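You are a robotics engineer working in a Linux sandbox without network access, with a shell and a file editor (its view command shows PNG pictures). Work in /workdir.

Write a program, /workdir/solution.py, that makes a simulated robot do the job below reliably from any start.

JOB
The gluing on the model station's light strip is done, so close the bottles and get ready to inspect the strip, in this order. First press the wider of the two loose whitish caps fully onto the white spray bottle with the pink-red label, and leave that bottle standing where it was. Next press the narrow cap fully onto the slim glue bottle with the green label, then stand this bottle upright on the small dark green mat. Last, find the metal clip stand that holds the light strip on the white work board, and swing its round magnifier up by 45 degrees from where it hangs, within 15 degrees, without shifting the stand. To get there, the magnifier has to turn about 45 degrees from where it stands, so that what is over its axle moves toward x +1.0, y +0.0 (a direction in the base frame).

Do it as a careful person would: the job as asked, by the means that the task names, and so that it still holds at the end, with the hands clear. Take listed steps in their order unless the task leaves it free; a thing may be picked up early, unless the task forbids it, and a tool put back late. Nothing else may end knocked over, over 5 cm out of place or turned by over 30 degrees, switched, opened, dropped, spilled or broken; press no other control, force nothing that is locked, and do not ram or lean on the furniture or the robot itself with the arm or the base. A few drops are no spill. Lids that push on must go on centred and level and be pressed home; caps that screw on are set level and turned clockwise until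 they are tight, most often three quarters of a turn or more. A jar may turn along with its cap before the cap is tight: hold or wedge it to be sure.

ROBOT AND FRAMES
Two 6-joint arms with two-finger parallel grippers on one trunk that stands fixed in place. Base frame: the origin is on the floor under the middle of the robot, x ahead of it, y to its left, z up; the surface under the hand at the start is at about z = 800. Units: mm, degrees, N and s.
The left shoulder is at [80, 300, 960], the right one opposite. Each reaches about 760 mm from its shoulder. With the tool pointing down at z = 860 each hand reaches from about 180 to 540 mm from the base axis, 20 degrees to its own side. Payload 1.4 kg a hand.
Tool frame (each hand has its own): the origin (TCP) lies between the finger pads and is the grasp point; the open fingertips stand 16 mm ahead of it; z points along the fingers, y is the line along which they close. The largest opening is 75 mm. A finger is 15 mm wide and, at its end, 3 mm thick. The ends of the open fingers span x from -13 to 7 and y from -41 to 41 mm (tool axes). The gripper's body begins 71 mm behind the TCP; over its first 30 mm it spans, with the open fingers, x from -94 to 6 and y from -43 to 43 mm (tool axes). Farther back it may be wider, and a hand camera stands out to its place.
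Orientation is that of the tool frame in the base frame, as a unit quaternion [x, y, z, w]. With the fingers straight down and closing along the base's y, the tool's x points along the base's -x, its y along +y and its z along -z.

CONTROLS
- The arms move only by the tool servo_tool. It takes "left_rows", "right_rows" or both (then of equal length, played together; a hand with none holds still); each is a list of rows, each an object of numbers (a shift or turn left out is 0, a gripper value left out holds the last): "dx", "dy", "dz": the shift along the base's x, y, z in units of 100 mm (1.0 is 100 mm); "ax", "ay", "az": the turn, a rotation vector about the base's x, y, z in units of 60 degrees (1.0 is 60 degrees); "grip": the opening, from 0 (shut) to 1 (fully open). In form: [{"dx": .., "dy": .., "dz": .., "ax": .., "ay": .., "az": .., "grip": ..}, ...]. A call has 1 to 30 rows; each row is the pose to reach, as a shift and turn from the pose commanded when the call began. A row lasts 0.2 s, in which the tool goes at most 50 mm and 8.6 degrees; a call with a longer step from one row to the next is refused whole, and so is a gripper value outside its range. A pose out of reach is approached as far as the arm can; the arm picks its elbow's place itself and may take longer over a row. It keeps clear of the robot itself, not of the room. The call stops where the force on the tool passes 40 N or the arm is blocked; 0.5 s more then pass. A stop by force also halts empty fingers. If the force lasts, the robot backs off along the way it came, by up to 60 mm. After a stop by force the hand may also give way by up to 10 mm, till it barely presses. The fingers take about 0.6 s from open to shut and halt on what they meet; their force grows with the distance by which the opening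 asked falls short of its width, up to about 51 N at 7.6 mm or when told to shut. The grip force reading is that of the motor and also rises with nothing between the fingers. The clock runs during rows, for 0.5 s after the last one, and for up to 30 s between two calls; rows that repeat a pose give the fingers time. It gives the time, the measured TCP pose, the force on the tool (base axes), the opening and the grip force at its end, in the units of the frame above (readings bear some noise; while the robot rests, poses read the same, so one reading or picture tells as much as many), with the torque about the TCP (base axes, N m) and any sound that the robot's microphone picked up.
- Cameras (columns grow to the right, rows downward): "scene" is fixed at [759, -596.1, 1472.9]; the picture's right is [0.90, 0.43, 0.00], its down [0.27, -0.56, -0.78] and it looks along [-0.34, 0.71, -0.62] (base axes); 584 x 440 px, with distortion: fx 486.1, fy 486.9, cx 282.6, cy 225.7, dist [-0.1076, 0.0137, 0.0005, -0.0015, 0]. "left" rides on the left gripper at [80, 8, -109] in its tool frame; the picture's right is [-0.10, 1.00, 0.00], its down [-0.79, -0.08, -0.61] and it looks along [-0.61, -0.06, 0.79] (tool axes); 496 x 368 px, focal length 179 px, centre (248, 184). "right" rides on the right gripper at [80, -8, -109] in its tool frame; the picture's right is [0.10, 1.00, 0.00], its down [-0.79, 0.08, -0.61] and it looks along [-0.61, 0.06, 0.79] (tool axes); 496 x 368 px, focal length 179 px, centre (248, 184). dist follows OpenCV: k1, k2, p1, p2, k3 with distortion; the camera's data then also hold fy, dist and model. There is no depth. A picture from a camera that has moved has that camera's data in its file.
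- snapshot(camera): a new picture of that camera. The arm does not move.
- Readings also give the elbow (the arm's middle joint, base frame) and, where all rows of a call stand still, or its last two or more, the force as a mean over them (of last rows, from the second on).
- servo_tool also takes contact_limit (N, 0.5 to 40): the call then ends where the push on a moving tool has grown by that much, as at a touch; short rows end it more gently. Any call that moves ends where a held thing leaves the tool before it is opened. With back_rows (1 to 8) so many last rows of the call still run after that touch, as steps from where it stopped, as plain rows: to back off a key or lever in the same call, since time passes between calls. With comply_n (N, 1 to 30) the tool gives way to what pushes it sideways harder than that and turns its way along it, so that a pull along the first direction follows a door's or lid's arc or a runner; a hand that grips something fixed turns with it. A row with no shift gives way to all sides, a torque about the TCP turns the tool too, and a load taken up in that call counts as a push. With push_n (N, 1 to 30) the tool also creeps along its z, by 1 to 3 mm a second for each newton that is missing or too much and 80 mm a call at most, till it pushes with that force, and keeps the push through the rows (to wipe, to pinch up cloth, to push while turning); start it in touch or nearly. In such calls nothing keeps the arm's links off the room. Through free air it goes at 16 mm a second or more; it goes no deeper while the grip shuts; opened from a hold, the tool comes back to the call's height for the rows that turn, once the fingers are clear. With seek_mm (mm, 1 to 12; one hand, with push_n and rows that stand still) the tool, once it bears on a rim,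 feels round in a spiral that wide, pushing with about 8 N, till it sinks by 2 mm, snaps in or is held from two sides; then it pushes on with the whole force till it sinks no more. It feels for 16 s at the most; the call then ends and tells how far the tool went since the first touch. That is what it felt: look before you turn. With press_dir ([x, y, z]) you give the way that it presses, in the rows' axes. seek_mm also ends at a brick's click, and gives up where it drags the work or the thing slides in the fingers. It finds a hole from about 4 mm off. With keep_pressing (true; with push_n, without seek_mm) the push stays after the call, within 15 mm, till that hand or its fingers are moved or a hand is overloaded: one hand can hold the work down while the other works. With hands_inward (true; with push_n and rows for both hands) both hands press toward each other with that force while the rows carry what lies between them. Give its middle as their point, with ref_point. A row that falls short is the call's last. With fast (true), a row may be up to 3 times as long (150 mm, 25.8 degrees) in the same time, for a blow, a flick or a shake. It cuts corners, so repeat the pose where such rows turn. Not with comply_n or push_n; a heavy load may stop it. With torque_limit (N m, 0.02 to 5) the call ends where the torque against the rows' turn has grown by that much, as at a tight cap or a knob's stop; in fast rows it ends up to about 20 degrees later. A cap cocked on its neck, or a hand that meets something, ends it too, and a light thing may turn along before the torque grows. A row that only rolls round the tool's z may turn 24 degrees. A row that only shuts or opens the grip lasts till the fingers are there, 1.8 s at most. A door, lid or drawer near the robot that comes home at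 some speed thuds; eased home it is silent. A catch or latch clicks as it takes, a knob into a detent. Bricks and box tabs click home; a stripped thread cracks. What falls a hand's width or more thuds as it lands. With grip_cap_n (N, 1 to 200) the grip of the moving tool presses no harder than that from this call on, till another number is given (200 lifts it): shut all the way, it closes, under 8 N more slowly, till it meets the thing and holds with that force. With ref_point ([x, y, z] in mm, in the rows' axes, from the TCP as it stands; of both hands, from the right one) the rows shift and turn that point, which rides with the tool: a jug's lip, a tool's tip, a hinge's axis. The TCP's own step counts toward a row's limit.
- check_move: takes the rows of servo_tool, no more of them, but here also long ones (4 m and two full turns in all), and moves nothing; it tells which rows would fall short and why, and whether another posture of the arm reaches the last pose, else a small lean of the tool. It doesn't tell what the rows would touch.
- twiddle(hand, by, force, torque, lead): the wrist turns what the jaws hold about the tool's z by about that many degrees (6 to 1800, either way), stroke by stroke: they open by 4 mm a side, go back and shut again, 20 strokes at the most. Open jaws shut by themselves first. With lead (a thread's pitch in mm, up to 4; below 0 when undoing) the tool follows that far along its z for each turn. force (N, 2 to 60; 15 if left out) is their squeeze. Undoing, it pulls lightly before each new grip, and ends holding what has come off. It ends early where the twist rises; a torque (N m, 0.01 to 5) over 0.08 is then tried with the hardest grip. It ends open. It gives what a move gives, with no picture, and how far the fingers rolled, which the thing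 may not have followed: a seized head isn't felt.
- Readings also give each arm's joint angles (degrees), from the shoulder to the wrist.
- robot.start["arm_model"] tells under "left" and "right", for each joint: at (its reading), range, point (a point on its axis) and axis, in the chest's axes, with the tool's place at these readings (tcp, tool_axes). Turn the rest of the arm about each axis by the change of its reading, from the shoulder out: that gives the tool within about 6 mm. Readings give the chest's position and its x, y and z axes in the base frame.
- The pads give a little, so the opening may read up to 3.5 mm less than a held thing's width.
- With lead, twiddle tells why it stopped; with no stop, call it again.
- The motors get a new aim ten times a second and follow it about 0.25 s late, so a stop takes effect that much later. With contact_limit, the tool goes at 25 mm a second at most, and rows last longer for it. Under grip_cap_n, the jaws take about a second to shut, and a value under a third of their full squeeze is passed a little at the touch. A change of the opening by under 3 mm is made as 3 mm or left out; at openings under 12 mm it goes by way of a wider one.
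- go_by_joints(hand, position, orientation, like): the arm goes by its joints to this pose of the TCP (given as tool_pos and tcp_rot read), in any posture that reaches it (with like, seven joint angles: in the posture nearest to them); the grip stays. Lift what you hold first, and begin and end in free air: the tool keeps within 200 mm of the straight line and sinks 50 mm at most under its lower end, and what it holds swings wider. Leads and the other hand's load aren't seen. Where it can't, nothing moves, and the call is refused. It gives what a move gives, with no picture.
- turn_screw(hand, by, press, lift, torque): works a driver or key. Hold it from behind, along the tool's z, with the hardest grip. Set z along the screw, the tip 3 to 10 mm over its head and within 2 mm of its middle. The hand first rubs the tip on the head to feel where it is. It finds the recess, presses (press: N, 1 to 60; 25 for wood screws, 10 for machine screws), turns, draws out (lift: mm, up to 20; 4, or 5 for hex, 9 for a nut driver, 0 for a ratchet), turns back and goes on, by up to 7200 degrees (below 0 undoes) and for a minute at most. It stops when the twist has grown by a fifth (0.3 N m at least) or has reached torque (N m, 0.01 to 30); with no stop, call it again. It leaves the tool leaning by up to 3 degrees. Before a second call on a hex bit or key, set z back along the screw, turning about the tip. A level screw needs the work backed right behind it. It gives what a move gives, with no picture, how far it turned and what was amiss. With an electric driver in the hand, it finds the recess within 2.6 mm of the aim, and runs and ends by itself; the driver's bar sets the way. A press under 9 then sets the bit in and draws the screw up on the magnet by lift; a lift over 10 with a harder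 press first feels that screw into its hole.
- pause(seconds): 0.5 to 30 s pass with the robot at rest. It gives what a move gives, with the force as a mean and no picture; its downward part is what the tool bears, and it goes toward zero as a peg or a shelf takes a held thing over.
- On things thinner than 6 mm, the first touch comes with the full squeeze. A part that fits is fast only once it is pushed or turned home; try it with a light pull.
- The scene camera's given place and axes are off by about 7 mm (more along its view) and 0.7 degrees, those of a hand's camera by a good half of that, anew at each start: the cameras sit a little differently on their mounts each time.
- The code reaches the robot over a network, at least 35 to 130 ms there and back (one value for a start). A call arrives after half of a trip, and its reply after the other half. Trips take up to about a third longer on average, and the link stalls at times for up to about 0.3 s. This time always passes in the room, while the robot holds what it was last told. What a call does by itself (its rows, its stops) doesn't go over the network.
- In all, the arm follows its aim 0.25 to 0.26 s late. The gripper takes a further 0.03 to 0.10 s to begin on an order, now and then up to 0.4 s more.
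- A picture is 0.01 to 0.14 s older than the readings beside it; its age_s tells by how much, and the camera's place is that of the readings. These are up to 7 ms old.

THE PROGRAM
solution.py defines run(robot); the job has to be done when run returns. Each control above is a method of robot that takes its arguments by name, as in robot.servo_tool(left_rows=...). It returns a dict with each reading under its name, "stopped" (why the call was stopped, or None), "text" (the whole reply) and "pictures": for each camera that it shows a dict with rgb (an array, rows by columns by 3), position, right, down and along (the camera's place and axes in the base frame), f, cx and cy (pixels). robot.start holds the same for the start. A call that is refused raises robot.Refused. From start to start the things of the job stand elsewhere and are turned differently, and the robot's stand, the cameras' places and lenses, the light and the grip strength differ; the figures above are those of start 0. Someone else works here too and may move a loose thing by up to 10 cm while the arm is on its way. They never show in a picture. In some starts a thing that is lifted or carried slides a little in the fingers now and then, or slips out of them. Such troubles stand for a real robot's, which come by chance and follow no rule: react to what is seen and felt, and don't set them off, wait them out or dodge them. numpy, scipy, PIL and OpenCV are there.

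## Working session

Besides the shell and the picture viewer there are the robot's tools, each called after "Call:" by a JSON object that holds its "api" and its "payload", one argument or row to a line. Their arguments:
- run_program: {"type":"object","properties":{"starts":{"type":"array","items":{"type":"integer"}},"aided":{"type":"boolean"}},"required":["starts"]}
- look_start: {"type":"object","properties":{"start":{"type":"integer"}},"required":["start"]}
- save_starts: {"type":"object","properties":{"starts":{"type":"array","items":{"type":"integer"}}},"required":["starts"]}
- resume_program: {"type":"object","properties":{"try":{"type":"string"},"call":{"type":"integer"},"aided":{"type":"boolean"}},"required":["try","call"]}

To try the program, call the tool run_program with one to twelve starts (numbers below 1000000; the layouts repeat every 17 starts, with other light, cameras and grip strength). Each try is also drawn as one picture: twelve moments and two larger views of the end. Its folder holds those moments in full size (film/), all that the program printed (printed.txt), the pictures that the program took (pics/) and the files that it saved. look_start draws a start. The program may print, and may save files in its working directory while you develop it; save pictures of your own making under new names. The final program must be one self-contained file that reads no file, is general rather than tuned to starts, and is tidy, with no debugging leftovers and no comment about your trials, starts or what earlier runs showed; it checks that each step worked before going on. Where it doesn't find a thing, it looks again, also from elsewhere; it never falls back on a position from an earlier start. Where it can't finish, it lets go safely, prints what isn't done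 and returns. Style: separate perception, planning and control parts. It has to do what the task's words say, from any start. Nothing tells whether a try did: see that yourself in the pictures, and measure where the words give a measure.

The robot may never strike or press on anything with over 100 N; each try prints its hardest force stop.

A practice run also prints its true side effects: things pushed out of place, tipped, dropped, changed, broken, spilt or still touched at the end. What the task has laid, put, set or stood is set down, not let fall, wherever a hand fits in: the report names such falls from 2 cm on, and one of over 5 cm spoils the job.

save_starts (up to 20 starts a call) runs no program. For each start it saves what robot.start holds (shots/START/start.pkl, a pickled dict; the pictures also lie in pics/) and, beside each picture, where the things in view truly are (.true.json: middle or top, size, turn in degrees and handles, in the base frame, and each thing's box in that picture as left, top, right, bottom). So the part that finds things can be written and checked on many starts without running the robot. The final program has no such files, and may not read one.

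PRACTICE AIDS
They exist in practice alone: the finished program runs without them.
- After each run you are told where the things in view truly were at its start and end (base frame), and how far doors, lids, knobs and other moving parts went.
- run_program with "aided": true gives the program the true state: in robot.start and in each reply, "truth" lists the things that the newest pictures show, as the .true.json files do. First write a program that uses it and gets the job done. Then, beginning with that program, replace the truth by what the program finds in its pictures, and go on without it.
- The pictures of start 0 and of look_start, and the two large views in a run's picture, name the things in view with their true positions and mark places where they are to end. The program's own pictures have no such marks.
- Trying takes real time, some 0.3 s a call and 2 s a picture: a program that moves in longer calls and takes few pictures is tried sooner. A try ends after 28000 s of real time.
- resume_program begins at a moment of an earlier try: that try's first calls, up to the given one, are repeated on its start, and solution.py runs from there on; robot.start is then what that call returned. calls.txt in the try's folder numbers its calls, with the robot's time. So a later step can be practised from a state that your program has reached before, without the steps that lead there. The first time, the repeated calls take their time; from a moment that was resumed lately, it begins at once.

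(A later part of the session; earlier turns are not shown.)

```bash
cd /workdir; wc -l src/*.py tools/*; cat src/00_head.py src/10_things.py src/20_view.py
```

```text
    73 src/00_head.py
   167 src/10_things.py
    98 src/20_view.py
   227 src/22_fit.py
    53 src/24_finger.py
    66 src/26_bench.py
   235 src/30_plan.py
   194 src/40_arm.py
   336 src/50_job.py
    44 tools/base.py
    45 tools/base2.py
     4 tools/build.sh
    33 tools/calib.py
    48 tools/dev.py
    17 tools/e1.py
    23 tools/e2.py
    26 tools/e3.py
    25 tools/e4.py
    15 tools/e5.py
    53 tools/e6.py
    66 tools/e7.py
    32 tools/e8.py
    24 tools/e9.py
    16 tools/fr.py
    89 tools/hooks.py
    44 tools/kin.py
    23 tools/logger.py
    51 tools/manh.py
    11 tools/mont.py
    63 tools/pf.py
    26 tools/rect.py
   102 tools/rev.py
    20 tools/show.py
     5 tools/sub.py
    13 tools/summ.py
    11 tools/t1.py
    15 tools/t10.py
    21 tools/t11.py
    15 tools/t12.py
     9 tools/t13.py
     8 tools/t14.py
    17 tools/t15.py
    18 tools/t16.py
    37 tools/t2.py
    30 tools/t3.py
    23 tools/t4.py
    13 tools/t5.py
    22 tools/t6.py
     3 tools/t7.py
     8 tools/t8.py
    38 tools/t9.py
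     4 tools/tr.sh
  2659 total
"""Cap the spray bottle and the glue bottle, stand the glue bottle on the green mat, and swing the magnifier up.

Lengths are in mm, angles in degrees and forces in N, in the base frame unless a name says otherwise.
"""
import copy
import re
from dataclasses import dataclass

import cv2
import numpy as np
from scipy.spatial.transform import Rotation

# ======================================================================================================================
# Geometry
# ======================================================================================================================

UP = np.array([0.0, 0.0, 1.0])


def turn(rotvec):
    """Rotation matrix of a rotation vector."""
    return Rotation.from_rotvec(np.asarray(rotvec, float), degrees=True).as_matrix()


def turn_of(matrix):
    """Rotation vector of a rotation matrix."""
    return Rotation.from_matrix(matrix).as_rotvec(degrees=True)


def length(vector):
    return float(np.linalg.norm(vector))


def unit(vector):
    return vector / np.maximum(np.linalg.norm(vector, axis=-1, keepdims=True), 1e-9)


def level(vector):
    """The horizontal part of a vector."""
    return np.asarray(vector, float) * [1.0, 1.0, 0.0]


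def heading(yaw):
    return np.array([np.cos(np.radians(yaw)), np.sin(np.radians(yaw)), 0.0])


def yaw_of(vector):
    return float(np.degrees(np.arctan2(vector[1], vector[0])))


def angle_between(a, b):
    return float(np.degrees(np.arccos(np.clip(unit(a) @ unit(b), -1.0, 1.0))))


def turn_onto(a, b):
    """The shortest turn that takes direction a to direction b."""
    return turn(unit(np.cross(a, b)) * angle_between(a, b))


def tool_rotation(yaw, pitch):
    """Tool axes for jaws that close level, the fingers leaning from straight down toward the heading."""
    return turn([0, 0, yaw]) @ turn([0, -pitch, 0]) @ np.diag([-1.0, 1.0, -1.0])


def lattice(*ticks):
    """All combinations of the ticks, one to a row."""
    return np.stack(np.meshgrid(*ticks, indexing="ij"), -1).reshape(-1, len(ticks))


def span(reach, pitch):
    """Ticks at this pitch, from at least -reach to at least reach."""
    count = np.ceil(reach / pitch)
    return np.arange(-count, count + 0.5) * pitch


# ======================================================================================================================
# The things of the job
# ======================================================================================================================

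class Shape:
    """A body of revolution, given by its (radius, height) profile from the foot up."""

    def __init__(self, name, profile, scale=1.0):
        self.name = name
        self.profile = np.array(profile, float) * scale
        self.radius, self.height = self.profile.max(0)

    def topped_by(self, cap, seat):
        """This shape with a cap whose rim sits at that height."""
        return Shape(self.name, np.vstack([self.profile[self.profile[:, 1] < seat], cap.profile + [0, seat]]))

    def contains(self, offsets, axis):
        """Which of these offsets from the foot lie inside the body."""
        height = offsets @ axis
        radius = np.sqrt(np.maximum((offsets ** 2).sum(-1) - height ** 2, 0))
        return radius < np.interp(height, self.profile[:, 1], self.profile[:, 0], left=-1, right=-1)

    def outline(self, foot, axis, eye, step):
        """Points on the silhouette as seen from eye, about step apart, and their outward normals."""
        to_eye = eye - foot
        rise = to_eye @ axis
        distance = max(length(to_eye - rise * axis), 1e-3)
        front = (to_eye - rise * axis) / distance
        corners = np.vstack([[0, 0], self.profile, [0, self.height]])
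        sides = np.diff(corners, axis=0)
        normals = unit(sides[:, ::-1] * [1, -1])
        found = []  # rows of: radius, height, angle from the front, radial and axial part of the normal
        for start, side, normal in zip(corners, sides, normals):
            if normal[0] > 0.05:
                count = max(1, round(length(side) / step))
                r, z = (start + (np.arange(count)[:, None] + 0.5) / count * side).T
                cosine = (r + normal[1] / normal[0] * (z - rise)) / distance
                rows = np.c_[r, z, np.arccos(np.clip(cosine, -1, 1)), np.tile(normal, (count, 1))]
                found.append(rows[np.abs(cosine) < 1])
        for (r, z), below, above in zip(self.profile, normals, normals[1:]):
            if below[0] * above[1] > below[1] * above[0]:
                count = max(3, int(np.pi * r / step))
                around = (np.arange(count) + 0.5) / count * np.pi
                sight = np.c_[r - distance * np.cos(around), np.full(count, z - rise)]
                a, b = sight @ below, sight @ above
                normal = unit(np.abs(b)[:, None] * below + np.abs(a)[:, None] * above)
                found.append(np.c_[np.full(count, r), np.full(count, z), around, normal][a * b < 0])
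        rows = np.vstack(found)
        rows = np.vstack([rows, rows * [1, 1, -1, 1, 1]])
        outward = np.cos(rows[:, 2:3]) * front + np.sin(rows[:, 2:3]) * np.cross(axis, front)
        points = rows[:, :1] * outward + rows[:, 1:2] * axis
        normals = rows[:, 3:4] * outward + rows[:, 4:5] * axis
        along = np.linspace(-0.6, 0.6, 81)[:, None] * self.height
        probes = (points + 0.3 * normals)[:, None] + unit(points - to_eye)[:, None] * along
        free = ~self.contains(probes, axis).any(1)
        return foot + points[free], normals[free]


@dataclass
class Body:
    """A shape at a place; if it was fitted to a picture, also how well, and how much of it was in view."""

    shape: Shape
    foot: np.ndarray
    axis: np.ndarray
    quality: float = 0.0
    seen: float = 0.0
    tilt_covariance: np.ndarray = None

    @property
    def name(self):
        return self.shape.name

    @property
    def middle(self):
        return self.point(self.shape.height / 2)

    @property
    def tilt(self):
        return angle_between(self.axis, UP)

    def point(self, height):
        return self.foot + height * self.axis

    def placed(self, position, rotation):
        """The same body, given in a frame's own axes, in the axes that hold that frame."""
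        return Body(self.shape, position + rotation @ self.foot, rotation @ self.axis)

    def relative_to(self, position, rotation):
        return Body(self.shape, (self.foot - position) @ rotation, self.axis @ rotation)


@dataclass
class Closure:
    """A bottle and its push-on cap."""

    bottle: Shape
    cap: Shape
    seat: float  # height of the cap's rim on the closed bottle
    grip_height: float  # of the tool's point over the cap's rim
    grip_width: float  # the opening of jaws that hold the cap


SPRAY = Closure(
    Shape("spray bottle", [(17.5, 0), (18.1, 1.2), (18.1, 70.5), (17.3, 75.7), (15.2, 78.8), (14.3, 79), (14.1, 95.6),
                           (13.2, 97.4), (8.6, 97.9), (8.5, 103.8), (2.1, 104), (2.1, 109), (6.25, 109.5),
                           (6.25, 119.8), (5, 121)], 1.012),
    Shape("wide cap", [(11.1, 0), (11.1, 2.5), (10.8, 3.5), (10, 25), (9.4, 27), (8, 28)], 0.972),
    seat=98.0, grip_height=25.0, grip_width=19.5)
GLUE = Closure(
    Shape("glue bottle", [(11, 0), (13.1, 2.2), (13.1, 56.5), (12.3, 61.9), (10, 66), (8.45, 68.1), (8.4, 74.8),
                          (7.3, 76.8), (4.2, 77.6), (3.6, 81), (1, 95)]),
    Shape("narrow cap", [(6.1, 0), (6.1, 1.6), (4.3, 8.5), (3.55, 14), (3.55, 20.3), (4.9, 20.8), (4.9, 22.5)], 0.98),
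    seat=77.0, grip_height=24.0, grip_width=9.5)

BENCH_HEIGHT = 800.0
BENCH_MIDDLE, BENCH_REACH = np.array([450.0, 0.0, BENCH_HEIGHT]), (220.0, 420.0)  # the part that the hands can work on
MAT_SIZE, MAT_THICKNESS = (230.0, 114.0), 4.0
WORK_BOARD = ((0.0, 35.0), (150.0, 200.0))  # beyond the mat's far edge: from what distance on things stand how high

RING_RADIUS, RING_THICKNESS, LENS_RADIUS = 30.0, 8.0, 28.4
RING_HEIGHT = BENCH_HEIGHT + 56.0
RING_ARM = np.array([-69.0, 3.0, -25.0])  # from the hinge to the middle of the hanging ring
RING_NORMAL = unit(np.array([-0.63, 0.53, 0.57]))
HINGE_AXIS = np.array([0.0, 1.0, 0.0])  # what is over the axle moves toward +x
SWING = 45.0

PRESS_LIMIT = 30.0
CARRY_GRIP_HEIGHT = 48.0
RING_GRIP_PITCH = 58


@dataclass
class Mat:
    middle: np.ndarray
    along: np.ndarray
    across: np.ndarray  # away from the robot

    def margin(self, point):
        """How far a point lies inside the mat's edges."""
        offset = point - self.middle
        return min(MAT_SIZE[0] / 2 - abs(offset @ self.along), MAT_SIZE[1] / 2 - abs(offset @ self.across))


@dataclass
class Magnifier:
    hinge: np.ndarray
    angle: float = 0.0  # swung up from where it hung

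    @property
    def swung(self):
        return turn(HINGE_AXIS * self.angle)

    @property
    def middle(self):
        return self.hinge + self.swung @ RING_ARM

    @property
    def normal(self):
        return self.swung @ RING_NORMAL

    def angle_at(self, point):
        """The angle at which the ring's middle comes nearest to a point."""
        offset = point - self.hinge
        return float(np.degrees(np.arctan2(np.cross(RING_ARM, offset) @ HINGE_AXIS, RING_ARM @ offset)))


# ======================================================================================================================
# Perception
# ======================================================================================================================

def edge_slope(image):
    """The image's gradient, squashed so that a strong edge counts little more than a clear one."""
    soft = cv2.GaussianBlur(image, (0, 0), 0.9)
    slope = np.dstack([cv2.Sobel(soft, cv2.CV_32F, 1, 0), cv2.Sobel(soft, cv2.CV_32F, 0, 1)]) / 8
    return slope / np.sqrt((slope ** 2).sum(-1, keepdims=True) + 6.0 ** 2)


def sample(image, pixels):
    """Interpolated values on a two-dimensional array of pixels."""
    pixels = np.clip(pixels, -9, 9999).astype(np.float32)
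    return cv2.remap(image, pixels[..., 0], pixels[..., 1], cv2.INTER_CUBIC, borderMode=cv2.BORDER_REPLICATE)


def circle(radius, normal, count):
    first = unit(np.cross(normal, [0.0, 0.0, 1.0] if abs(normal[2]) < 0.9 else [1.0, 0.0, 0.0]))
    around = np.linspace(0, 2 * np.pi, count, endpoint=False)[:, None]
    return radius * (np.cos(around) * first + np.sin(around) * np.cross(normal, first))


class View:
    """One picture with the camera that took it, and a mask of the pixels that something known covers."""

    def __init__(self, picture):
        self.position = np.array(picture["position"], float)
        axes = np.array([picture["right"], picture["down"], picture["along"]], float)
        self.rotation = Rotation.from_matrix(axes.T).as_matrix()
        self.focal = np.array([picture["f"], picture.get("fy", picture["f"])], float)
        self.centre = np.array([picture["cx"], picture["cy"]], float) - 0.5
        self.dist = np.array(picture["dist"], float) if "dist" in picture else None
        colour = np.array(picture["rgb"][..., :3], np.float32)
        self.size = np.array(colour.shape[1::-1])
        self.hidden = np.zeros(colour.shape[:2], np.uint8)
        self.colour = colour * (130.0 / max(float(np.percentile(colour[..., 1], 85)), 30.0))
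        self.pale = cv2.GaussianBlur(self.colour[..., 2] - 0.35 * self.colour[..., 0], (0, 0), 0.6)
        self.slope = edge_slope(self.pale)

    def copy(self):
        view = copy.copy(self)
        view.hidden = self.hidden.copy()
        return view

    def project(self, points):
        local = (points - self.position) @ self.rotation
        xy = local[..., :2] / np.maximum(local[..., 2:], 1e-3)
        if self.dist is not None:
            k1, k2, p1, p2, k3 = self.dist
            x, y = xy[..., :1], xy[..., 1:]
            rr = np.minimum(x * x + y * y, 1.5)
            skew = np.concatenate([2 * p1 * x * y + p2 * (rr + 2 * x * x), p1 * (rr + 2 * y * y) + 2 * p2 * x * y], -1)
            xy = xy * (1 + rr * (k1 + rr * (k2 + rr * k3))) + skew
        return xy * self.focal + self.centre

    def depth(self, points):
        return (points - self.position) @ self.rotation[:, 2]

    def scale_at(self, point):
        """Millimetres that one pixel covers at a point."""
        return max(float(self.depth(point)), 10.0) / self.focal[0]

    def flatten(self, normals):
        """The directions in the picture of an outline's normals."""
        return unit((normals @ self.rotation)[:, :2])

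    def lookup(self, image, pixels):
        """Nearest-pixel values, and which of the pixels are in plain view."""
        index = np.rint(np.clip(pixels, -1, self.size)).astype(int)
        inside = np.all((index >= 3) & (index < self.size - 3), -1)
        x, y = np.minimum(index[..., 0], self.size[0] - 1), np.minimum(index[..., 1], self.size[1] - 1)
        return image[y, x], inside & (self.hidden[y, x] == 0)

    def sees(self, pixels):
        return self.lookup(self.hidden, pixels)[1]

    def share_seen(self, body):
        return float(self.sees(self.project(body.point(np.linspace(0, body.shape.height, 7)[:, None]))).mean())

    def cover(self, corners, convex=True):
        """Mask a polygon, or the hull of some points, with a rim of one pixel."""
        if self.depth(corners).min() > 5:
            pixels = np.rint(np.clip(self.project(corners), -2000, 2000) * 16).astype(np.int32)
            pixels = cv2.convexHull(pixels) if convex else pixels
            cv2.fillPoly(self.hidden, [pixels], 1, shift=4)
            cv2.polylines(self.hidden, [pixels], True, 1, 2, shift=4)

    def cover_body(self, body, margin=0.5):
        rings = [body.point(height) + circle(radius + margin, body.axis, 16) for radius, height in body.shape.profile]
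        for lower, upper in zip(rings, rings[1:]):
            self.cover(np.vstack([lower, upper]))

    def cover_spheres(self, spheres):
        for sphere in spheres:
            self.cover(sphere[:3] + circle(sphere[3], unit(sphere[:3] - self.position), 12))
```

```bash
cd /workdir; cat src/22_fit.py
```

```text
def find_edges(view, image, pixels, normals, reach):
    """Along each normal, the offset to the steepest fall of the image near the pixel, and that fall."""
    steps = np.arange(-reach - 1, reach + 1.01, 0.25)
    lines = pixels[:, None] + steps[:, None] * normals[:, None]
    sideways = (normals @ [[0, 1], [-1, 0]])[:, None]
    profile = sum(sample(image, lines + k * sideways) for k in (-0.7, 0, 0.7)) / 3
    fall = profile[:, :-4] - profile[:, 4:]
    left, middle, right, steps = fall[:, :-2], fall[:, 1:-1], fall[:, 2:], steps[3:-3]
    merit = np.where((middle >= left) & (middle > right), middle * np.exp(-0.5 * (steps / reach) ** 2), -1)
    best = (np.arange(len(pixels)), merit.argmax(1))
    offset = steps[best[1]] + 0.125 * (left - right)[best] / np.minimum((left - 2 * middle + right)[best], -1e-6)
    found = (merit[best] > 0) & view.sees(pixels)
    return np.where(found, offset, 0), np.where(found, middle[best], 0)


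def shift_jacobian(view, points, normals):
    """Pixels moved along the normals for each millimetre that the points shift."""
    moved = view.project(points[:, None] + 1e-3 * np.eye(3)) - view.project(points)[:, None]
    return (moved * normals[:, None]).sum(-1) / 1e-3


def robust_step(jacobian, offsets, strengths, reach, prior_sd, prior_step):
    """One outlier-proof least-squares step: the step, each edge's weight, and the covariance."""
    prior = (0.5 / np.asarray(prior_sd)) ** 2
    step = np.zeros(jacobian.shape[1])
    for width in (reach, reach / 2, reach / 3, reach / 3, reach / 3):
        misfit = (offsets - jacobian @ step) / max(0.6, width)
        weights = np.clip((strengths - 2.5) / 6, 0, 1) / (1 + misfit ** 2) ** 2
        information = jacobian.T @ (jacobian * weights[:, None]) + np.diag(prior)
        step = np.linalg.solve(information, jacobian.T @ (weights * offsets) + prior * prior_step)
    return step, weights, 0.25 * np.linalg.inv(information)


def best_shift(view, slope, points, normals, shifts):
    """The shift of an outline that lays it best on falling edges, and its score."""
    scores = []
    for batch in np.array_split(shifts, 1 + len(shifts) // 2000):
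        values, visible = view.lookup(slope, view.project(points + batch[:, None]))
        scores.append(-((values * normals).sum(-1) * visible).sum(1) / np.maximum(visible.sum(1), 0.6 * len(points)))
    scores = np.concatenate(scores)
    return shifts[scores.argmax()], float(scores.max())


def search_grid(view, centre, reach):
    """Shifts up to reach: a pixel and a half apart across the line of sight, four percent apart along it."""
    sight = centre - view.position
    across = unit(np.cross(sight, view.rotation[:, 1]))
    ticks = span(reach, 1.5 * view.scale_at(centre))
    axes = [across, unit(np.cross(across, sight)), unit(sight)]
    return lattice(ticks, ticks, span(reach, 0.04 * length(sight))) @ axes


def coarse_outline(view, body):
    step = max(1.5 * view.scale_at(body.middle), body.shape.height / 20)
    points, normals = body.shape.outline(body.foot, body.axis, view.position, step)
    return points, view.flatten(normals)


def fit_body(view, guess, search=0.0, tilt_sd=2.0, shift_sd=30.0):
    """Fit a pale body's outline to a picture, starting within search mm of it."""
    shape, middle, axis, swell = guess.shape, guess.middle, guess.axis, 0.0
    for reach in (search, search / 4) if search else ():
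        outline = coarse_outline(view, Body(shape, middle - axis * shape.height / 2, axis))
        middle = middle + best_shift(view, view.slope, *outline, search_grid(view, middle, reach))[0]
    for reach in (4, 3, 3, 2, 2, 1.5, 1.5):
        step = max(1.5 * view.scale_at(middle), shape.height / 150)
        points, normals = shape.outline(middle - axis * shape.height / 2, axis, view.position, step)
        normals = view.flatten(normals)
        pixels = view.project(points) + swell * normals
        offsets, strengths = find_edges(view, view.pale, pixels, normals, reach)
        shifting = shift_jacobian(view, points, normals)
        jacobian = np.c_[shifting, np.radians(np.cross(points - middle, shifting)), np.ones(len(points))]
        prior_sd = [shift_sd] * 3 + [tilt_sd] * 3 + [0.15]
        back = np.r_[guess.middle - middle, np.degrees(np.cross(axis, guess.axis)), -swell]
        change, weights, covariance = robust_step(jacobian, offsets, strengths, reach, prior_sd, back)
        middle, axis, swell = middle + change[:3], turn(change[3:6]) @ axis, swell + change[6]
    visible = view.sees(pixels)
    quality = weights.sum() / max(visible.sum(), 0.4 * len(pixels))
    found = Body(shape, middle - axis * shape.height / 2, axis, quality, visible.mean(), covariance[3:5, 3:5])
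    found.uv, found.w = pixels, weights  # DEV
    return found


def scan_bench(view, shape, middle, reach, tile=50.0):
    """The best match of a standing shape in each tile of the bench around a point, best first."""
    matches = []
    for offset in lattice(span(reach[0] - tile / 2, tile), span(reach[1] - tile / 2, tile), [0.0]):
        body = Body(shape, level(middle) + offset + BENCH_HEIGHT * UP, UP)
        if view.depth(body.middle) > 60 and np.all(np.abs(view.project(body.middle) - view.centre) < 0.6 * view.size):
            ticks = span(tile / 2, max(1.1 * view.scale_at(body.middle), 1.3))
            shift, score = best_shift(view, view.slope, *coarse_outline(view, body), lattice(ticks, ticks, [0.0]))
            matches.append(Body(shape, body.foot + shift, UP, score))
    return sorted(matches, key=lambda match: -match.quality)


def locate(views, shape, middle=BENCH_MIDDLE, reach=BENCH_REACH):
    """The place of a standing shape on which these pictures agree best, or None; and its match in each."""
    scans = [scan_bench(view, shape, middle, reach) for view in views]
    best, best_support = None, 0.05
    for candidate in [match for scan in scans for match in scan[:4]]:
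        near = [next((match for match in scan if length(match.foot - candidate.foot) < 30), None) for scan in scans]
        support = sum(view.share_seen(match) * max(match.quality - 0.45, -0.15) / view.scale_at(match.middle)
                      for view, match in zip(views, near) if match)
        if 2 * support > best_support:
            best, best_support = near, 2 * support
    if best is None:
        return None, []
    matches = [match if match and match.quality > 0.4 else None for match in best]
    weights = [(match.quality - 0.4) / view.scale_at(match.middle) for view, match in zip(views, matches) if match]
    foot = np.average([match.foot for match in matches if match], 0, weights)
    return Body(shape, foot, UP, best_support), matches


def refind(view, known, reach):
    """A body that stands within reach of its known place, measured anew; or None."""
    for match in scan_bench(view, known.shape, known.foot, (reach, reach))[:3]:
        if match.quality > 0.3:
            body = fit_body(view, match, search=12.0, tilt_sd=4.0 if known.shape.height > 50 else 1.0)
            if body.quality > 0.45 and body.seen > 0.4 and abs(body.foot[2] - BENCH_HEIGHT) < 35:
                return body
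    return None


def find_any_bottle(view, shapes):
    """The bottle that a picture shows best, measured in full; or None."""
    matches = [match for shape in shapes if shape.height > 50
               for match in scan_bench(view, shape, BENCH_MIDDLE, BENCH_REACH)[:1]]
    bottles = [fit_body(view, match, search=25.0, tilt_sd=4.0) for match in matches]
    bottles = [bottle for bottle in bottles if bottle.quality > 0.55 and bottle.seen > 0.7 and bottle.tilt < 10
               and abs(bottle.foot[2] - BENCH_HEIGHT) < 35]
    return min(bottles, key=lambda bottle: np.trace(bottle.tilt_covariance), default=None)


def measure_cap_gap(view, bottle, closure):
    """How far above its seat the cap is on a bottle, and how well that matches the picture."""
    cap = Body(closure.cap, bottle.point(closure.seat), bottle.axis)
    points, normals = cap.shape.outline(cap.foot, cap.axis, view.position, view.scale_at(cap.middle))
    upper = (points - cap.foot) @ cap.axis > 0.3 * cap.shape.height
    points, normals = points[upper], view.flatten(normals[upper])
    gaps = np.arange(-4.0, 28.0, 0.25)
    pixels = view.project(points + gaps[:, None, None] * cap.axis)
    scores = -((sample(view.slope, pixels) * normals).sum(-1) * view.sees(pixels)).mean(1)
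    return float(gaps[scores.argmax()]), float(scores.max())


def mat_evidence(view, points):
    """For a grid of points: 1 where the picture is dark green, -1 where it is plainly not, else about 0."""
    pixels = view.project(points)
    red, green, blue = np.moveaxis(cv2.medianBlur(sample(view.colour, pixels), 5), -1, 0)
    mat_green = (green - red > 7) & (green - blue > -3) & (green < 80)
    return (np.where(mat_green, 1.0, np.where(green < 45, -0.1, -1.0)) * view.sees(pixels)).astype(np.float32)


def find_mat(view, cell=4.0):
    """The small dark green mat, or None."""
    xs, ys = span(BENCH_REACH[0] + 120, cell), span(BENCH_REACH[1] + 80, cell)
    points = (BENCH_MIDDLE + lattice(xs, ys, [MAT_THICKNESS])).reshape(len(xs), len(ys), 3)
    evidence = mat_evidence(view, points)
    ticks = span(length(MAT_SIZE) / 2, cell)
    best, best_score = None, 0.45
    for yaw in range(-90, 90, 3):
        mat = Mat(np.zeros(3), heading(yaw + 90), heading(yaw))
        inside = np.all(np.abs(lattice(ticks, ticks, [0.0]) @ np.c_[mat.along, mat.across]) < np.divide(MAT_SIZE, 2), 1)
        scores = cv2.filter2D(evidence, -1, inside.reshape(len(ticks), -1) / inside.sum(), borderType=0)
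        if scores.max() > best_score:
            best_score = scores.max()
            best = Mat(points[scores > best_score - 0.01].mean(0), mat.along, mat.across)
    return best


def line_field(view):
    """At each pixel, the doubled direction across lines and edges of either sign, scaled by how distinct they are."""
    tones = cv2.GaussianBlur(np.log(view.colour + 20), (0, 0), 0.6)
    gx, gy = cv2.Sobel(tones, cv2.CV_32F, 1, 0) / 8, cv2.Sobel(tones, cv2.CV_32F, 0, 1) / 8
    tensor = np.dstack([(gx * gx - gy * gy).mean(-1), (2 * gx * gy).mean(-1), (gx * gx + gy * gy).mean(-1)])
    tensor = cv2.GaussianBlur(tensor, (0, 0), 1.0)
    return tensor[..., :2] / (tensor[..., 2:] + 0.03 ** 2)


def ring_scores(view, field, middles, normal, count=48):
    """For each middle, how well lines in the picture follow the rim of the magnifier's lens."""
    rim = circle(LENS_RADIUS, normal, count) + 0.4 * RING_THICKNESS * normal
    scores = []
    for batch in np.array_split(middles, 1 + len(middles) // 5000):
        pixels = view.project(batch[:, None] + rim)
        along = unit(np.roll(pixels, 1, 1) - np.roll(pixels, -1, 1))
        across = np.stack([along[..., 1] ** 2 - along[..., 0] ** 2, -2 * along[..., 0] * along[..., 1]], -1)
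        visible = view.sees(pixels)
        agreement = (sample(field, pixels) * across).sum(-1) * visible
        scores.append(agreement.sum(1) / np.maximum(visible.sum(1), 0.8 * count))
    return np.concatenate(scores)


def fit_ring(view, guess, search):
    """The magnifier near a guess, at the same angle, and its score."""
    field = line_field(view)
    middles = guess.middle + search_grid(view, guess.middle, search)
    middle = middles[ring_scores(view, field, middles, guess.normal).argmax()]
    middles = middle + search_grid(view, middle, 20 * view.scale_at(middle)) / 4
    scores = ring_scores(view, field, middles, guess.normal, 96)
    weights = np.maximum(scores - 0.9 * scores.max(), 0) + 1e-9
    return Magnifier(guess.hinge + weights @ middles / weights.sum() - guess.middle, guess.angle), float(scores.max())


def find_magnifier(view):
    """The best match of the hanging magnifier over the far side of the bench, and its score."""
    middles = lattice(np.arange(450, 780, 3.0), span(BENCH_REACH[1], 3.0), RING_HEIGHT + np.array([-8.0, 8.0]))
    middles = middles[view.sees(view.project(middles)) & (view.depth(middles) > 120) & (view.depth(middles) < 480)]
    if not len(middles):
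        return None, 0.0
    middle = middles[ring_scores(view, line_field(view), middles, RING_NORMAL, 32).argmax()]
    return fit_ring(view, Magnifier(middle - RING_ARM), 6.0)


def measure_swing(view, hinge):
    """The magnifier's angle about a known hinge, and the score of that match."""
    field = line_field(view)
    best = []
    for angle in np.arange(-6.0, 80.0, 2.0):
        ring = Magnifier(hinge, angle)
        outward = unit(ring.middle - hinge)
        shifts = lattice(span(6, 1.5), span(6, 1.5), [-1.2, 0, 1.2]) @ [outward, HINGE_AXIS, np.cross(HINGE_AXIS, outward)]
        best.append((float(ring_scores(view, field, ring.middle + shifts, ring.normal).max()), angle))
    score, angle = max(best)
    return angle, score
```

```bash
cd /workdir; cat src/24_finger.py src/26_bench.py src/30_plan.py
```

```text
# A finger's two edges as its own camera sees them, in tool axes; y counts outward from the pad.
FINGER_FRONT = np.array([(6.7, 2.3, 15), (6.7, 3.9, 9), (6.5, 6.5, -2.5), (6.4, 7.8, -9), (6.6, 9.5, -15.3),
                         (6.5, 13.7, -24.7), (6.2, 17.5, -32.8), (6.3, 23.5, -47.8), (6.3, 27, -62)])
FINGER_BACK = np.array([(2.7, 0, 16.1), (-5.5, 0, 15), (-11.6, 0.1, 9.2), (-20, 0.4, 0.7), (-27.8, 0.9, -8.1),
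                        (-32, 0.9, -14.7), (-60, 1, -62)])


def finger_edge(edge, side, opening):
    return (edge + [0, opening / 2, 0]) * [1, side, 1]


def finger_outline(eye, opening):
    """Points along the ends of both fingers' edges and their outward normals, in tool axes."""
    points, normals = [], []
    for side in (-1, 1):
        for edge, outward in ((FINGER_FRONT[:-2], side), (FINGER_BACK[:-1], -side)):
            corners = finger_edge(edge, side, opening)
            for a, b in zip(corners, corners[1:]):
                normal = unit(np.cross(b - a, a - eye))
                count = int(length(np.cross(b - a, unit(a - eye))))
                points += [a + (b - a) * (k + 0.5) / count for k in range(count)]
                normals += [normal * np.sign(normal[1] * outward)] * count
    return np.array(points), np.array(normals)


def camera_mount_error(view, tcp, rotation, opening):
    """How far a hand's camera sits from its stated place (tool axes), by the open fingers; and the fit's quality."""
    dark = cv2.GaussianBlur(0.5 * view.colour[..., 2] - view.colour[..., 0], (0, 0), 0.6)
    points, normals = finger_outline((view.position - tcp) @ rotation, opening)
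    points, normals = tcp + points @ rotation.T, view.flatten(normals @ rotation.T)
    shift = best_shift(view, edge_slope(dark), points, normals, search_grid(view, tcp, 18.0))[0]
    swell, roll = 0.0, 0.0
    sight = unit(tcp - view.position)
    for reach in (4, 3, 2, 2, 1.5, 1.5):
        moved = tcp + shift + (points - tcp) @ turn(roll * sight).T
        offsets, strengths = find_edges(view, dark, view.project(moved) + swell * normals, normals, reach)
        shifting = shift_jacobian(view, moved, normals)
        jacobian = np.c_[shifting, np.radians(np.cross(moved - tcp - shift, shifting)) @ sight, np.ones(len(points))]
        back = -np.r_[shift, roll, swell]
        change, weights, _ = robust_step(jacobian, offsets, strengths, reach, [10, 10, 10, 0.4, 0.2], back)
        shift, roll, swell = shift + change[:3], roll + change[3], swell + change[4]
    return -shift @ rotation, weights.mean()


def cover_gripper(view, tcp, rotation, opening):
    """Mask what a gripper's fingers and body hide from its own camera."""
    for side in (-1, 1):
        finger = np.vstack([finger_edge(FINGER_FRONT, side, opening), finger_edge(FINGER_BACK, side, opening)[::-1]])
        view.cover(tcp + finger @ rotation.T, convex=False)
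    for half_width, near, far in ((27 + opening / 2, -54, -74), (50, -60, -140)):
        view.cover(tcp + lattice([7], [-half_width, half_width], [near, far]) @ rotation.T)


class Bench:
    """What has been seen on the bench so far."""

    def __init__(self):
        self.shapes = [SPRAY.bottle, GLUE.bottle, SPRAY.cap, GLUE.cap]  # all that stands loose, the larger first
        self.bodies = {}
        self.mat = None
        self.magnifier = None

    def put(self, body):
        self.shapes = sorted([shape for shape in self.shapes if shape.name != body.name] + [body.shape],
                             key=lambda shape: -shape.height)
        self.bodies[body.name] = body

    def take(self, name):
        self.shapes = [shape for shape in self.shapes if shape.name != name]
        self.bodies.pop(name, None)

    def locate_all(self, views):
        """Place everything by what these pictures agree on. Returns the names of the things not found."""
        views, missing = [view.copy() for view in views], set()
        for shape in self.shapes:
            body, matches = locate(views, shape)
            if body is None:
                missing.add(shape.name)
                continue
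            self.bodies[shape.name] = body
            for view, match in zip(views, matches):
                view.cover_body(match or body, 2.0)
        return missing

    def refresh(self, view):
        """Measure anew all that stands in plain view. Returns the names of the things found."""
        view, found = view.copy(), set()
        for shape in self.shapes:
            known = self.bodies.get(shape.name)
            if known is None:
                continue
            if view.share_seen(known) > 0.5 and view.depth(known.middle) < 420:
                body = refind(view, known, 25.0) or refind(view, known, 125.0)
                if body is not None:
                    self.bodies[shape.name] = body
                    found.add(shape.name)
            view.cover_body(self.bodies[shape.name], 1.5)
        return found

    def cover_others(self, view, name):
        for body in self.bodies.values():
            if body.name != name:
                view.cover_body(body, 1.5)

    def obstacles(self, *ignored):
        """Upright cylinders that hold what is in the way: rows of x, y, top and radius."""
        rows = [np.r_[body.point(height), radius] for body in self.bodies.values() if body.name not in ignored
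                for radius, height in body.shape.profile]
        if self.mat is not None:
            for setback, top in WORK_BOARD:
                middle = self.mat.middle + self.mat.across * (MAT_SIZE[1] / 2 + setback + 5000)
                rows.append(np.r_[middle[:2], BENCH_HEIGHT + top, 5000])
        if self.magnifier is not None:
            rows.append(np.r_[self.magnifier.hinge + 20 * UP, 35])
            if "magnifier" not in ignored:
                rows.append(np.r_[self.magnifier.middle + RING_RADIUS * UP, RING_RADIUS + 2])
        return np.array(rows).reshape(-1, 4)


# ======================================================================================================================
# Planning
# ======================================================================================================================

class Setback(Exception):
    """Something did not go as expected, so the step has to be begun anew."""


class Kinematics:
    """Forward and inverse kinematics of one arm in the base frame."""

    MOVING = [0, 1, 3, 4, 5, 6]

    def __init__(self, model, chest_position, chest_axes):
        to_base = np.array(chest_axes, float).T
        self.zero = np.array(model["at"], float)[self.MOVING]
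        self.limits = np.array(model["range"], float)[self.MOVING]
        self.points = np.array(model["point"], float)[self.MOVING] @ to_base.T + chest_position
        self.axes = unit(np.array(model["axis"], float)[self.MOVING] @ to_base.T)
        self.tcp = to_base @ np.array(model["tcp"], float) + chest_position
        self.tool = Rotation.from_matrix(to_base @ np.array(model["tool_axes"], float).T).as_matrix()

    def chain(self, joints):
        """Tool position and axes, and each joint's point and axis."""
        steps = turn(self.axes * (joints - self.zero)[:, None])
        rotation, shift, points, axes = np.eye(3), np.zeros(3), [], []
        for step, point, axis in zip(steps, self.points, self.axes):
            points.append(rotation @ point + shift)
            axes.append(rotation @ axis)
            rotation = rotation @ step
            shift = points[-1] - rotation @ point
        return rotation @ self.tcp + shift, rotation @ self.tool, np.array(points), np.array(axes)

    def forward(self, joints):
        return self.chain(joints)[:2]

    def inverse(self, position, rotation, seed, margin, offsets=0.0):
        """Joint angles for a pose, this far inside their ranges; None if it is out of reach."""
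        low, high = self.limits[:, 0] + margin, self.limits[:, 1] - margin
        low[2] += 3 * margin
        joints = np.array(seed, float)
        for _ in range(40):
            at, axes_now, points, axes = self.chain(joints + offsets)
            error = np.r_[position - at, 200 * np.radians(turn_of(rotation @ axes_now.T))]
            if length(error) < 0.02:
                return joints
            jacobian = np.vstack([np.cross(axes, at - points).T, 200 * axes.T])
            step = np.degrees(np.linalg.solve(jacobian.T @ jacobian + 25 * np.eye(6), jacobian.T @ error))
            moved = np.clip(joints + step * min(1.0, 20 / np.abs(step).max()), low, high)
            if np.abs(moved - joints).max() < 1e-3:
                break
            joints = moved
        return None


FULL_OPENING = 75.0
CAMERA_PLACE = np.array([80.0, 0.0, -109.0])
LOOKOUT_HEIGHT = BENCH_HEIGHT + 165.0  # the fingers pass well over the bottles
GRIP_LEAD = 4.0  # a cap's axis lies this far ahead of the tool's point, in the middle of the pads


def hand_spheres(opening, held=None):
    """Spheres that hold a hand, its camera and its load: rows of x, y, z and radius in tool axes."""
    rows = [(80, 0, -112, 24), (50, 0, -125, 14), (20, 0, -135, 14),
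            (-44, 0, -115, 40), (-44, 0, -160, 42), (-90, 0, -166, 40)]
    rows += [(x, y, -82, 17) for x in (-79, -44, -9) for y in (-42, -14, 14, 42)]
    for z in (13, 6, -2, -10, -20, -30, -42, -54):
        back = np.interp(-z, -FINGER_BACK[1:, 2], FINGER_BACK[1:, 0])
        radius = max(2.5, np.interp(-z, -FINGER_FRONT[:, 2], FINGER_FRONT[:, 1]) / 2)
        rows += [(x, side * (opening / 2 + radius), z, radius)
                 for side in (-1, 1) for x in np.linspace(back + radius, 7 - radius, 3)]
    if held is not None:
        radius = held.shape.radius
        rows += [(*held.point(height), radius) for height in np.linspace(radius / 2, held.shape.height - radius / 2, 6)]
    return np.array(rows, float)


def placed_spheres(spheres, poses):
    return np.vstack([np.c_[position + spheres[:, :3] @ rotation.T, spheres[:, 3]] for position, rotation in poses])


def clearance(spheres, obstacles):
    """The least gap between spheres and upright cylinders."""
    if not len(obstacles):
        return np.inf
    beside = np.linalg.norm(spheres[:, None, :2] - obstacles[:, :2], axis=-1) - obstacles[:, 3]
    above = spheres[:, None, 2] - obstacles[:, 2]
    return float((np.hypot(np.maximum(beside, 0), np.maximum(above, 0)) - spheres[:, 3:]).min())


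def sight_clearance(pose, body, obstacles):
    """How far other things keep from the hand camera's line of sight through a body."""
    eye = pose[0] + pose[1] @ CAMERA_PLACE
    points = body.middle + np.arange(-100.0, 101.0, 10.0)[:, None] * unit(body.middle - eye)
    points = points[points[:, 2] > BENCH_HEIGHT]
    return clearance(np.c_[points, np.full(len(points), body.shape.radius)], obstacles[obstacles[:, 3] < 20])


def straight(start, goal, step):
    """Poses along the straight way from one pose to another, at most step mm and a quarter as many degrees apart."""
    swing = turn_of(goal[1] @ start[1].T)
    count = max(1, int(np.ceil(max(length(goal[0] - start[0]), 4 * length(swing)) / step)))
    shares = np.arange(1, count + 1) / count
    return [(start[0] + share * (goal[0] - start[0]), turn(share * swing) @ start[1]) for share in shares]


def shifted(pose, shift):
    return pose[0] + shift, pose[1]


def plan_route(arm, goal, obstacles, step, wanted=25.0):
    """Poses that take a hand clear of everything to a goal: directly, else by way of a height or a side step."""
    start, spheres = arm.pose, hand_spheres(arm.opening, arm.held)
    at_ends = min(clearance(placed_spheres(spheres, [pose]), obstacles) for pose in (start, goal))
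    aside = np.cross(UP, unit(level(goal[0] - start[0])))
    ways = [[goal]]
    for bend in (-180, -120, -60, 60, 120, 180):
        halfway = (start[0] + goal[0]) / 2 + bend * aside, turn(turn_of(goal[1] @ start[1].T) / 2) @ start[1]
        ways.append([halfway, goal])
    for height, back in lattice(BENCH_HEIGHT + np.array([80, 110, 140, 170, 200, 230]), [0, 40, 80, 130]):
        rises = [max(height - pose[0][2], 0) for pose in (start, goal)]
        ways.append([shifted(pose, rise * UP - min(back, 2 * rise) * heading(arm.bearing(pose[0])))
                     for pose, rise in zip((start, goal), rises)] + [goal])
    routes = []
    for way in ways:
        poses = [pose for leg in zip([start] + way, way) for pose in straight(*leg, step)]
        gaps = np.array([clearance(placed_spheres(spheres, [pose]), obstacles) for pose in poses])
        from_ends = np.array([min(length(pose[0] - start[0]), length(pose[0] - goal[0])) for pose in poses])
        shortfall = np.maximum(np.minimum(wanted, at_ends + from_ends / 4) - gaps, 0).max()
        if gaps.min() > min(at_ends - 2, 3):
            climb = max(pose[0][2] for pose in poses) - max(start[0][2], goal[0][2])
            routes.append((len(poses) * step + 40 * shortfall + (1 if arm.held is None else 4) * max(climb, 0), poses))
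    for _, poses in sorted(routes, key=lambda route: route[0]):
        if arm.trace(poses) is not None:
            return poses
    raise Setback(f"the {arm.name} hand has no clear way")


def plan_lookout(arm, point, distance=50.0):
    """A pose over the bottles' height, this far short of a point, from which a hand's camera sees it well."""
    yaw = arm.bearing(point)
    for back, pitch in lattice(distance + np.array([0, 40, 80, 120, 160]), [30, 35, 40]):
        pose = level(point) - back * heading(yaw) + LOOKOUT_HEIGHT * UP, tool_rotation(yaw, pitch)
        if arm.solve(*pose, margin=5.0) is not None:
            return pose
    raise Setback(f"the {arm.name} hand cannot get a view")


def opening_for(shape):
    return 2 * shape.radius + (22 if shape.radius > 10 else 16)


def grip_pose(foot, height, rotation):
    """The pose that has an upright thing in the middle of the pads, at this height over its foot."""
    return foot + height * UP - GRIP_LEAD * unit(level(rotation[:, 2])), rotation


def plan_stance(arm, body, height, pitch, opening, obstacles, rise, push=0.0):
    """The best way to turn a hand at this pitch for work on a body, coming down by rise: its cost and its rotation."""
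    spheres, stances = hand_spheres(opening), []
    for swerve in range(-84, 85, 12):
        pose = grip_pose(body.foot, height, tool_rotation(arm.bearing(body.foot) + swerve, pitch))
        gap = clearance(placed_spheres(spheres, [shifted(pose, up * UP) for up in (0, rise / 2, rise)]), obstacles)
        cost = 0.2 * abs(swerve) + 1.5 * max(20 - gap, 0) + 0.7 * max(8 - sight_clearance(pose, body, obstacles), 0)
        if gap > 3:
            stances.append((cost, pose))
    for cost, pose in sorted(stances, key=lambda stance: stance[0]):
        if arm.can_push(pose, push) and arm.solve(*shifted(pose, rise * UP)) is not None:
            return cost + 0.02 * max(length(level(pose[0] - arm.base)) - 450, 0), pose[1]
    return np.inf, None


def plan_cap_pick(arm, cap, closure, pitch, obstacles):
    return plan_stance(arm, cap, closure.grip_height, pitch, opening_for(cap.shape), obstacles, rise=28.0)


def plan_cap_press(arm, bottle, closure, pitch, obstacles):
    rise = closure.bottle.height - closure.seat + 15
    return plan_stance(arm, bottle, closure.seat + closure.grip_height, pitch, opening_for(closure.cap), obstacles,
                       rise=rise, push=PRESS_LIMIT)


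def plan_capping(arms, closure, bench):
    """The arm and the pitch that suit both the cap and its bottle best."""
    cap, bottle = bench.bodies[closure.cap.name], bench.bodies[closure.bottle.name]
    options = [(abs(pitch - 30) * 1.5
                + plan_cap_pick(arm, cap, closure, pitch, bench.obstacles(cap.name))[0]
                + plan_cap_press(arm, bottle, closure, pitch, bench.obstacles(cap.name, bottle.name))[0], arm, pitch)
               for arm in arms for pitch in (25, 30, 35, 40, 45)]
    cost, arm, pitch = min(options, key=lambda option: option[0])
    if cost == np.inf:
        raise Setback(f"no hand can bring the {cap.name} to its bottle")
    return arm, pitch


def plan_bottle_grip(arm, bottle, pitch, obstacles):
    return plan_stance(arm, bottle, CARRY_GRIP_HEIGHT, pitch, opening_for(bottle.shape), obstacles, rise=30.0)


def plan_mat_spot(arm, shape, pitch, bench):
    """The best spot on the mat for a bottle: its cost, the foot's place and the hand's rotation."""
    mat, obstacles, best = bench.mat, bench.obstacles(shape.name), (np.inf, None, None)
    for along, across in sorted(lattice(span(60, 20), [-24, -12, 0]), key=length):
        foot = mat.middle + along * mat.along + across * mat.across
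        off_middle = 0.25 * abs(along) + 0.5 * abs(across)
        if off_middle < best[0]:
            cost, rotation = plan_bottle_grip(arm, Body(shape, foot, UP), pitch, obstacles)
            best = min(best, (cost + off_middle, foot, rotation), key=lambda spot: spot[0])
    return best


def plan_carry(arms, bottle, bench):
    """The arm and the pitch that suit both a bottle and the mat best."""
    options = []
    for arm in arms:
        for pitch in (40, 45, 50, 55, 60):
            cost = 0.5 * abs(pitch - 45) + plan_bottle_grip(arm, bottle, pitch, bench.obstacles(bottle.name))[0]
            if cost < min([option[0] for option in options], default=np.inf):
                options.append((cost + plan_mat_spot(arm, bottle.shape, pitch, bench)[0], arm, pitch))
    cost, arm, pitch = min(options, key=lambda option: option[0], default=(np.inf, None, None))
    if cost == np.inf:
        raise Setback(f"no hand can bring the {bottle.name} to the mat")
    return arm, pitch


def plan_ring_grip(arm, ring):
    """The pose with the jaws across the magnifier, turned along with it as far as the arm's reach allows."""
    for pitch in range(RING_GRIP_PITCH, 130, 2):
        rotation = ring.swung @ tool_rotation(yaw_of(-RING_NORMAL), pitch)
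        pose = ring.middle + rotation @ [3.0, 0.0, 2.0], rotation
        if arm.solve(*pose, margin=5.0) is not None:
            return pose
    raise Setback("the magnifier is out of reach")
```

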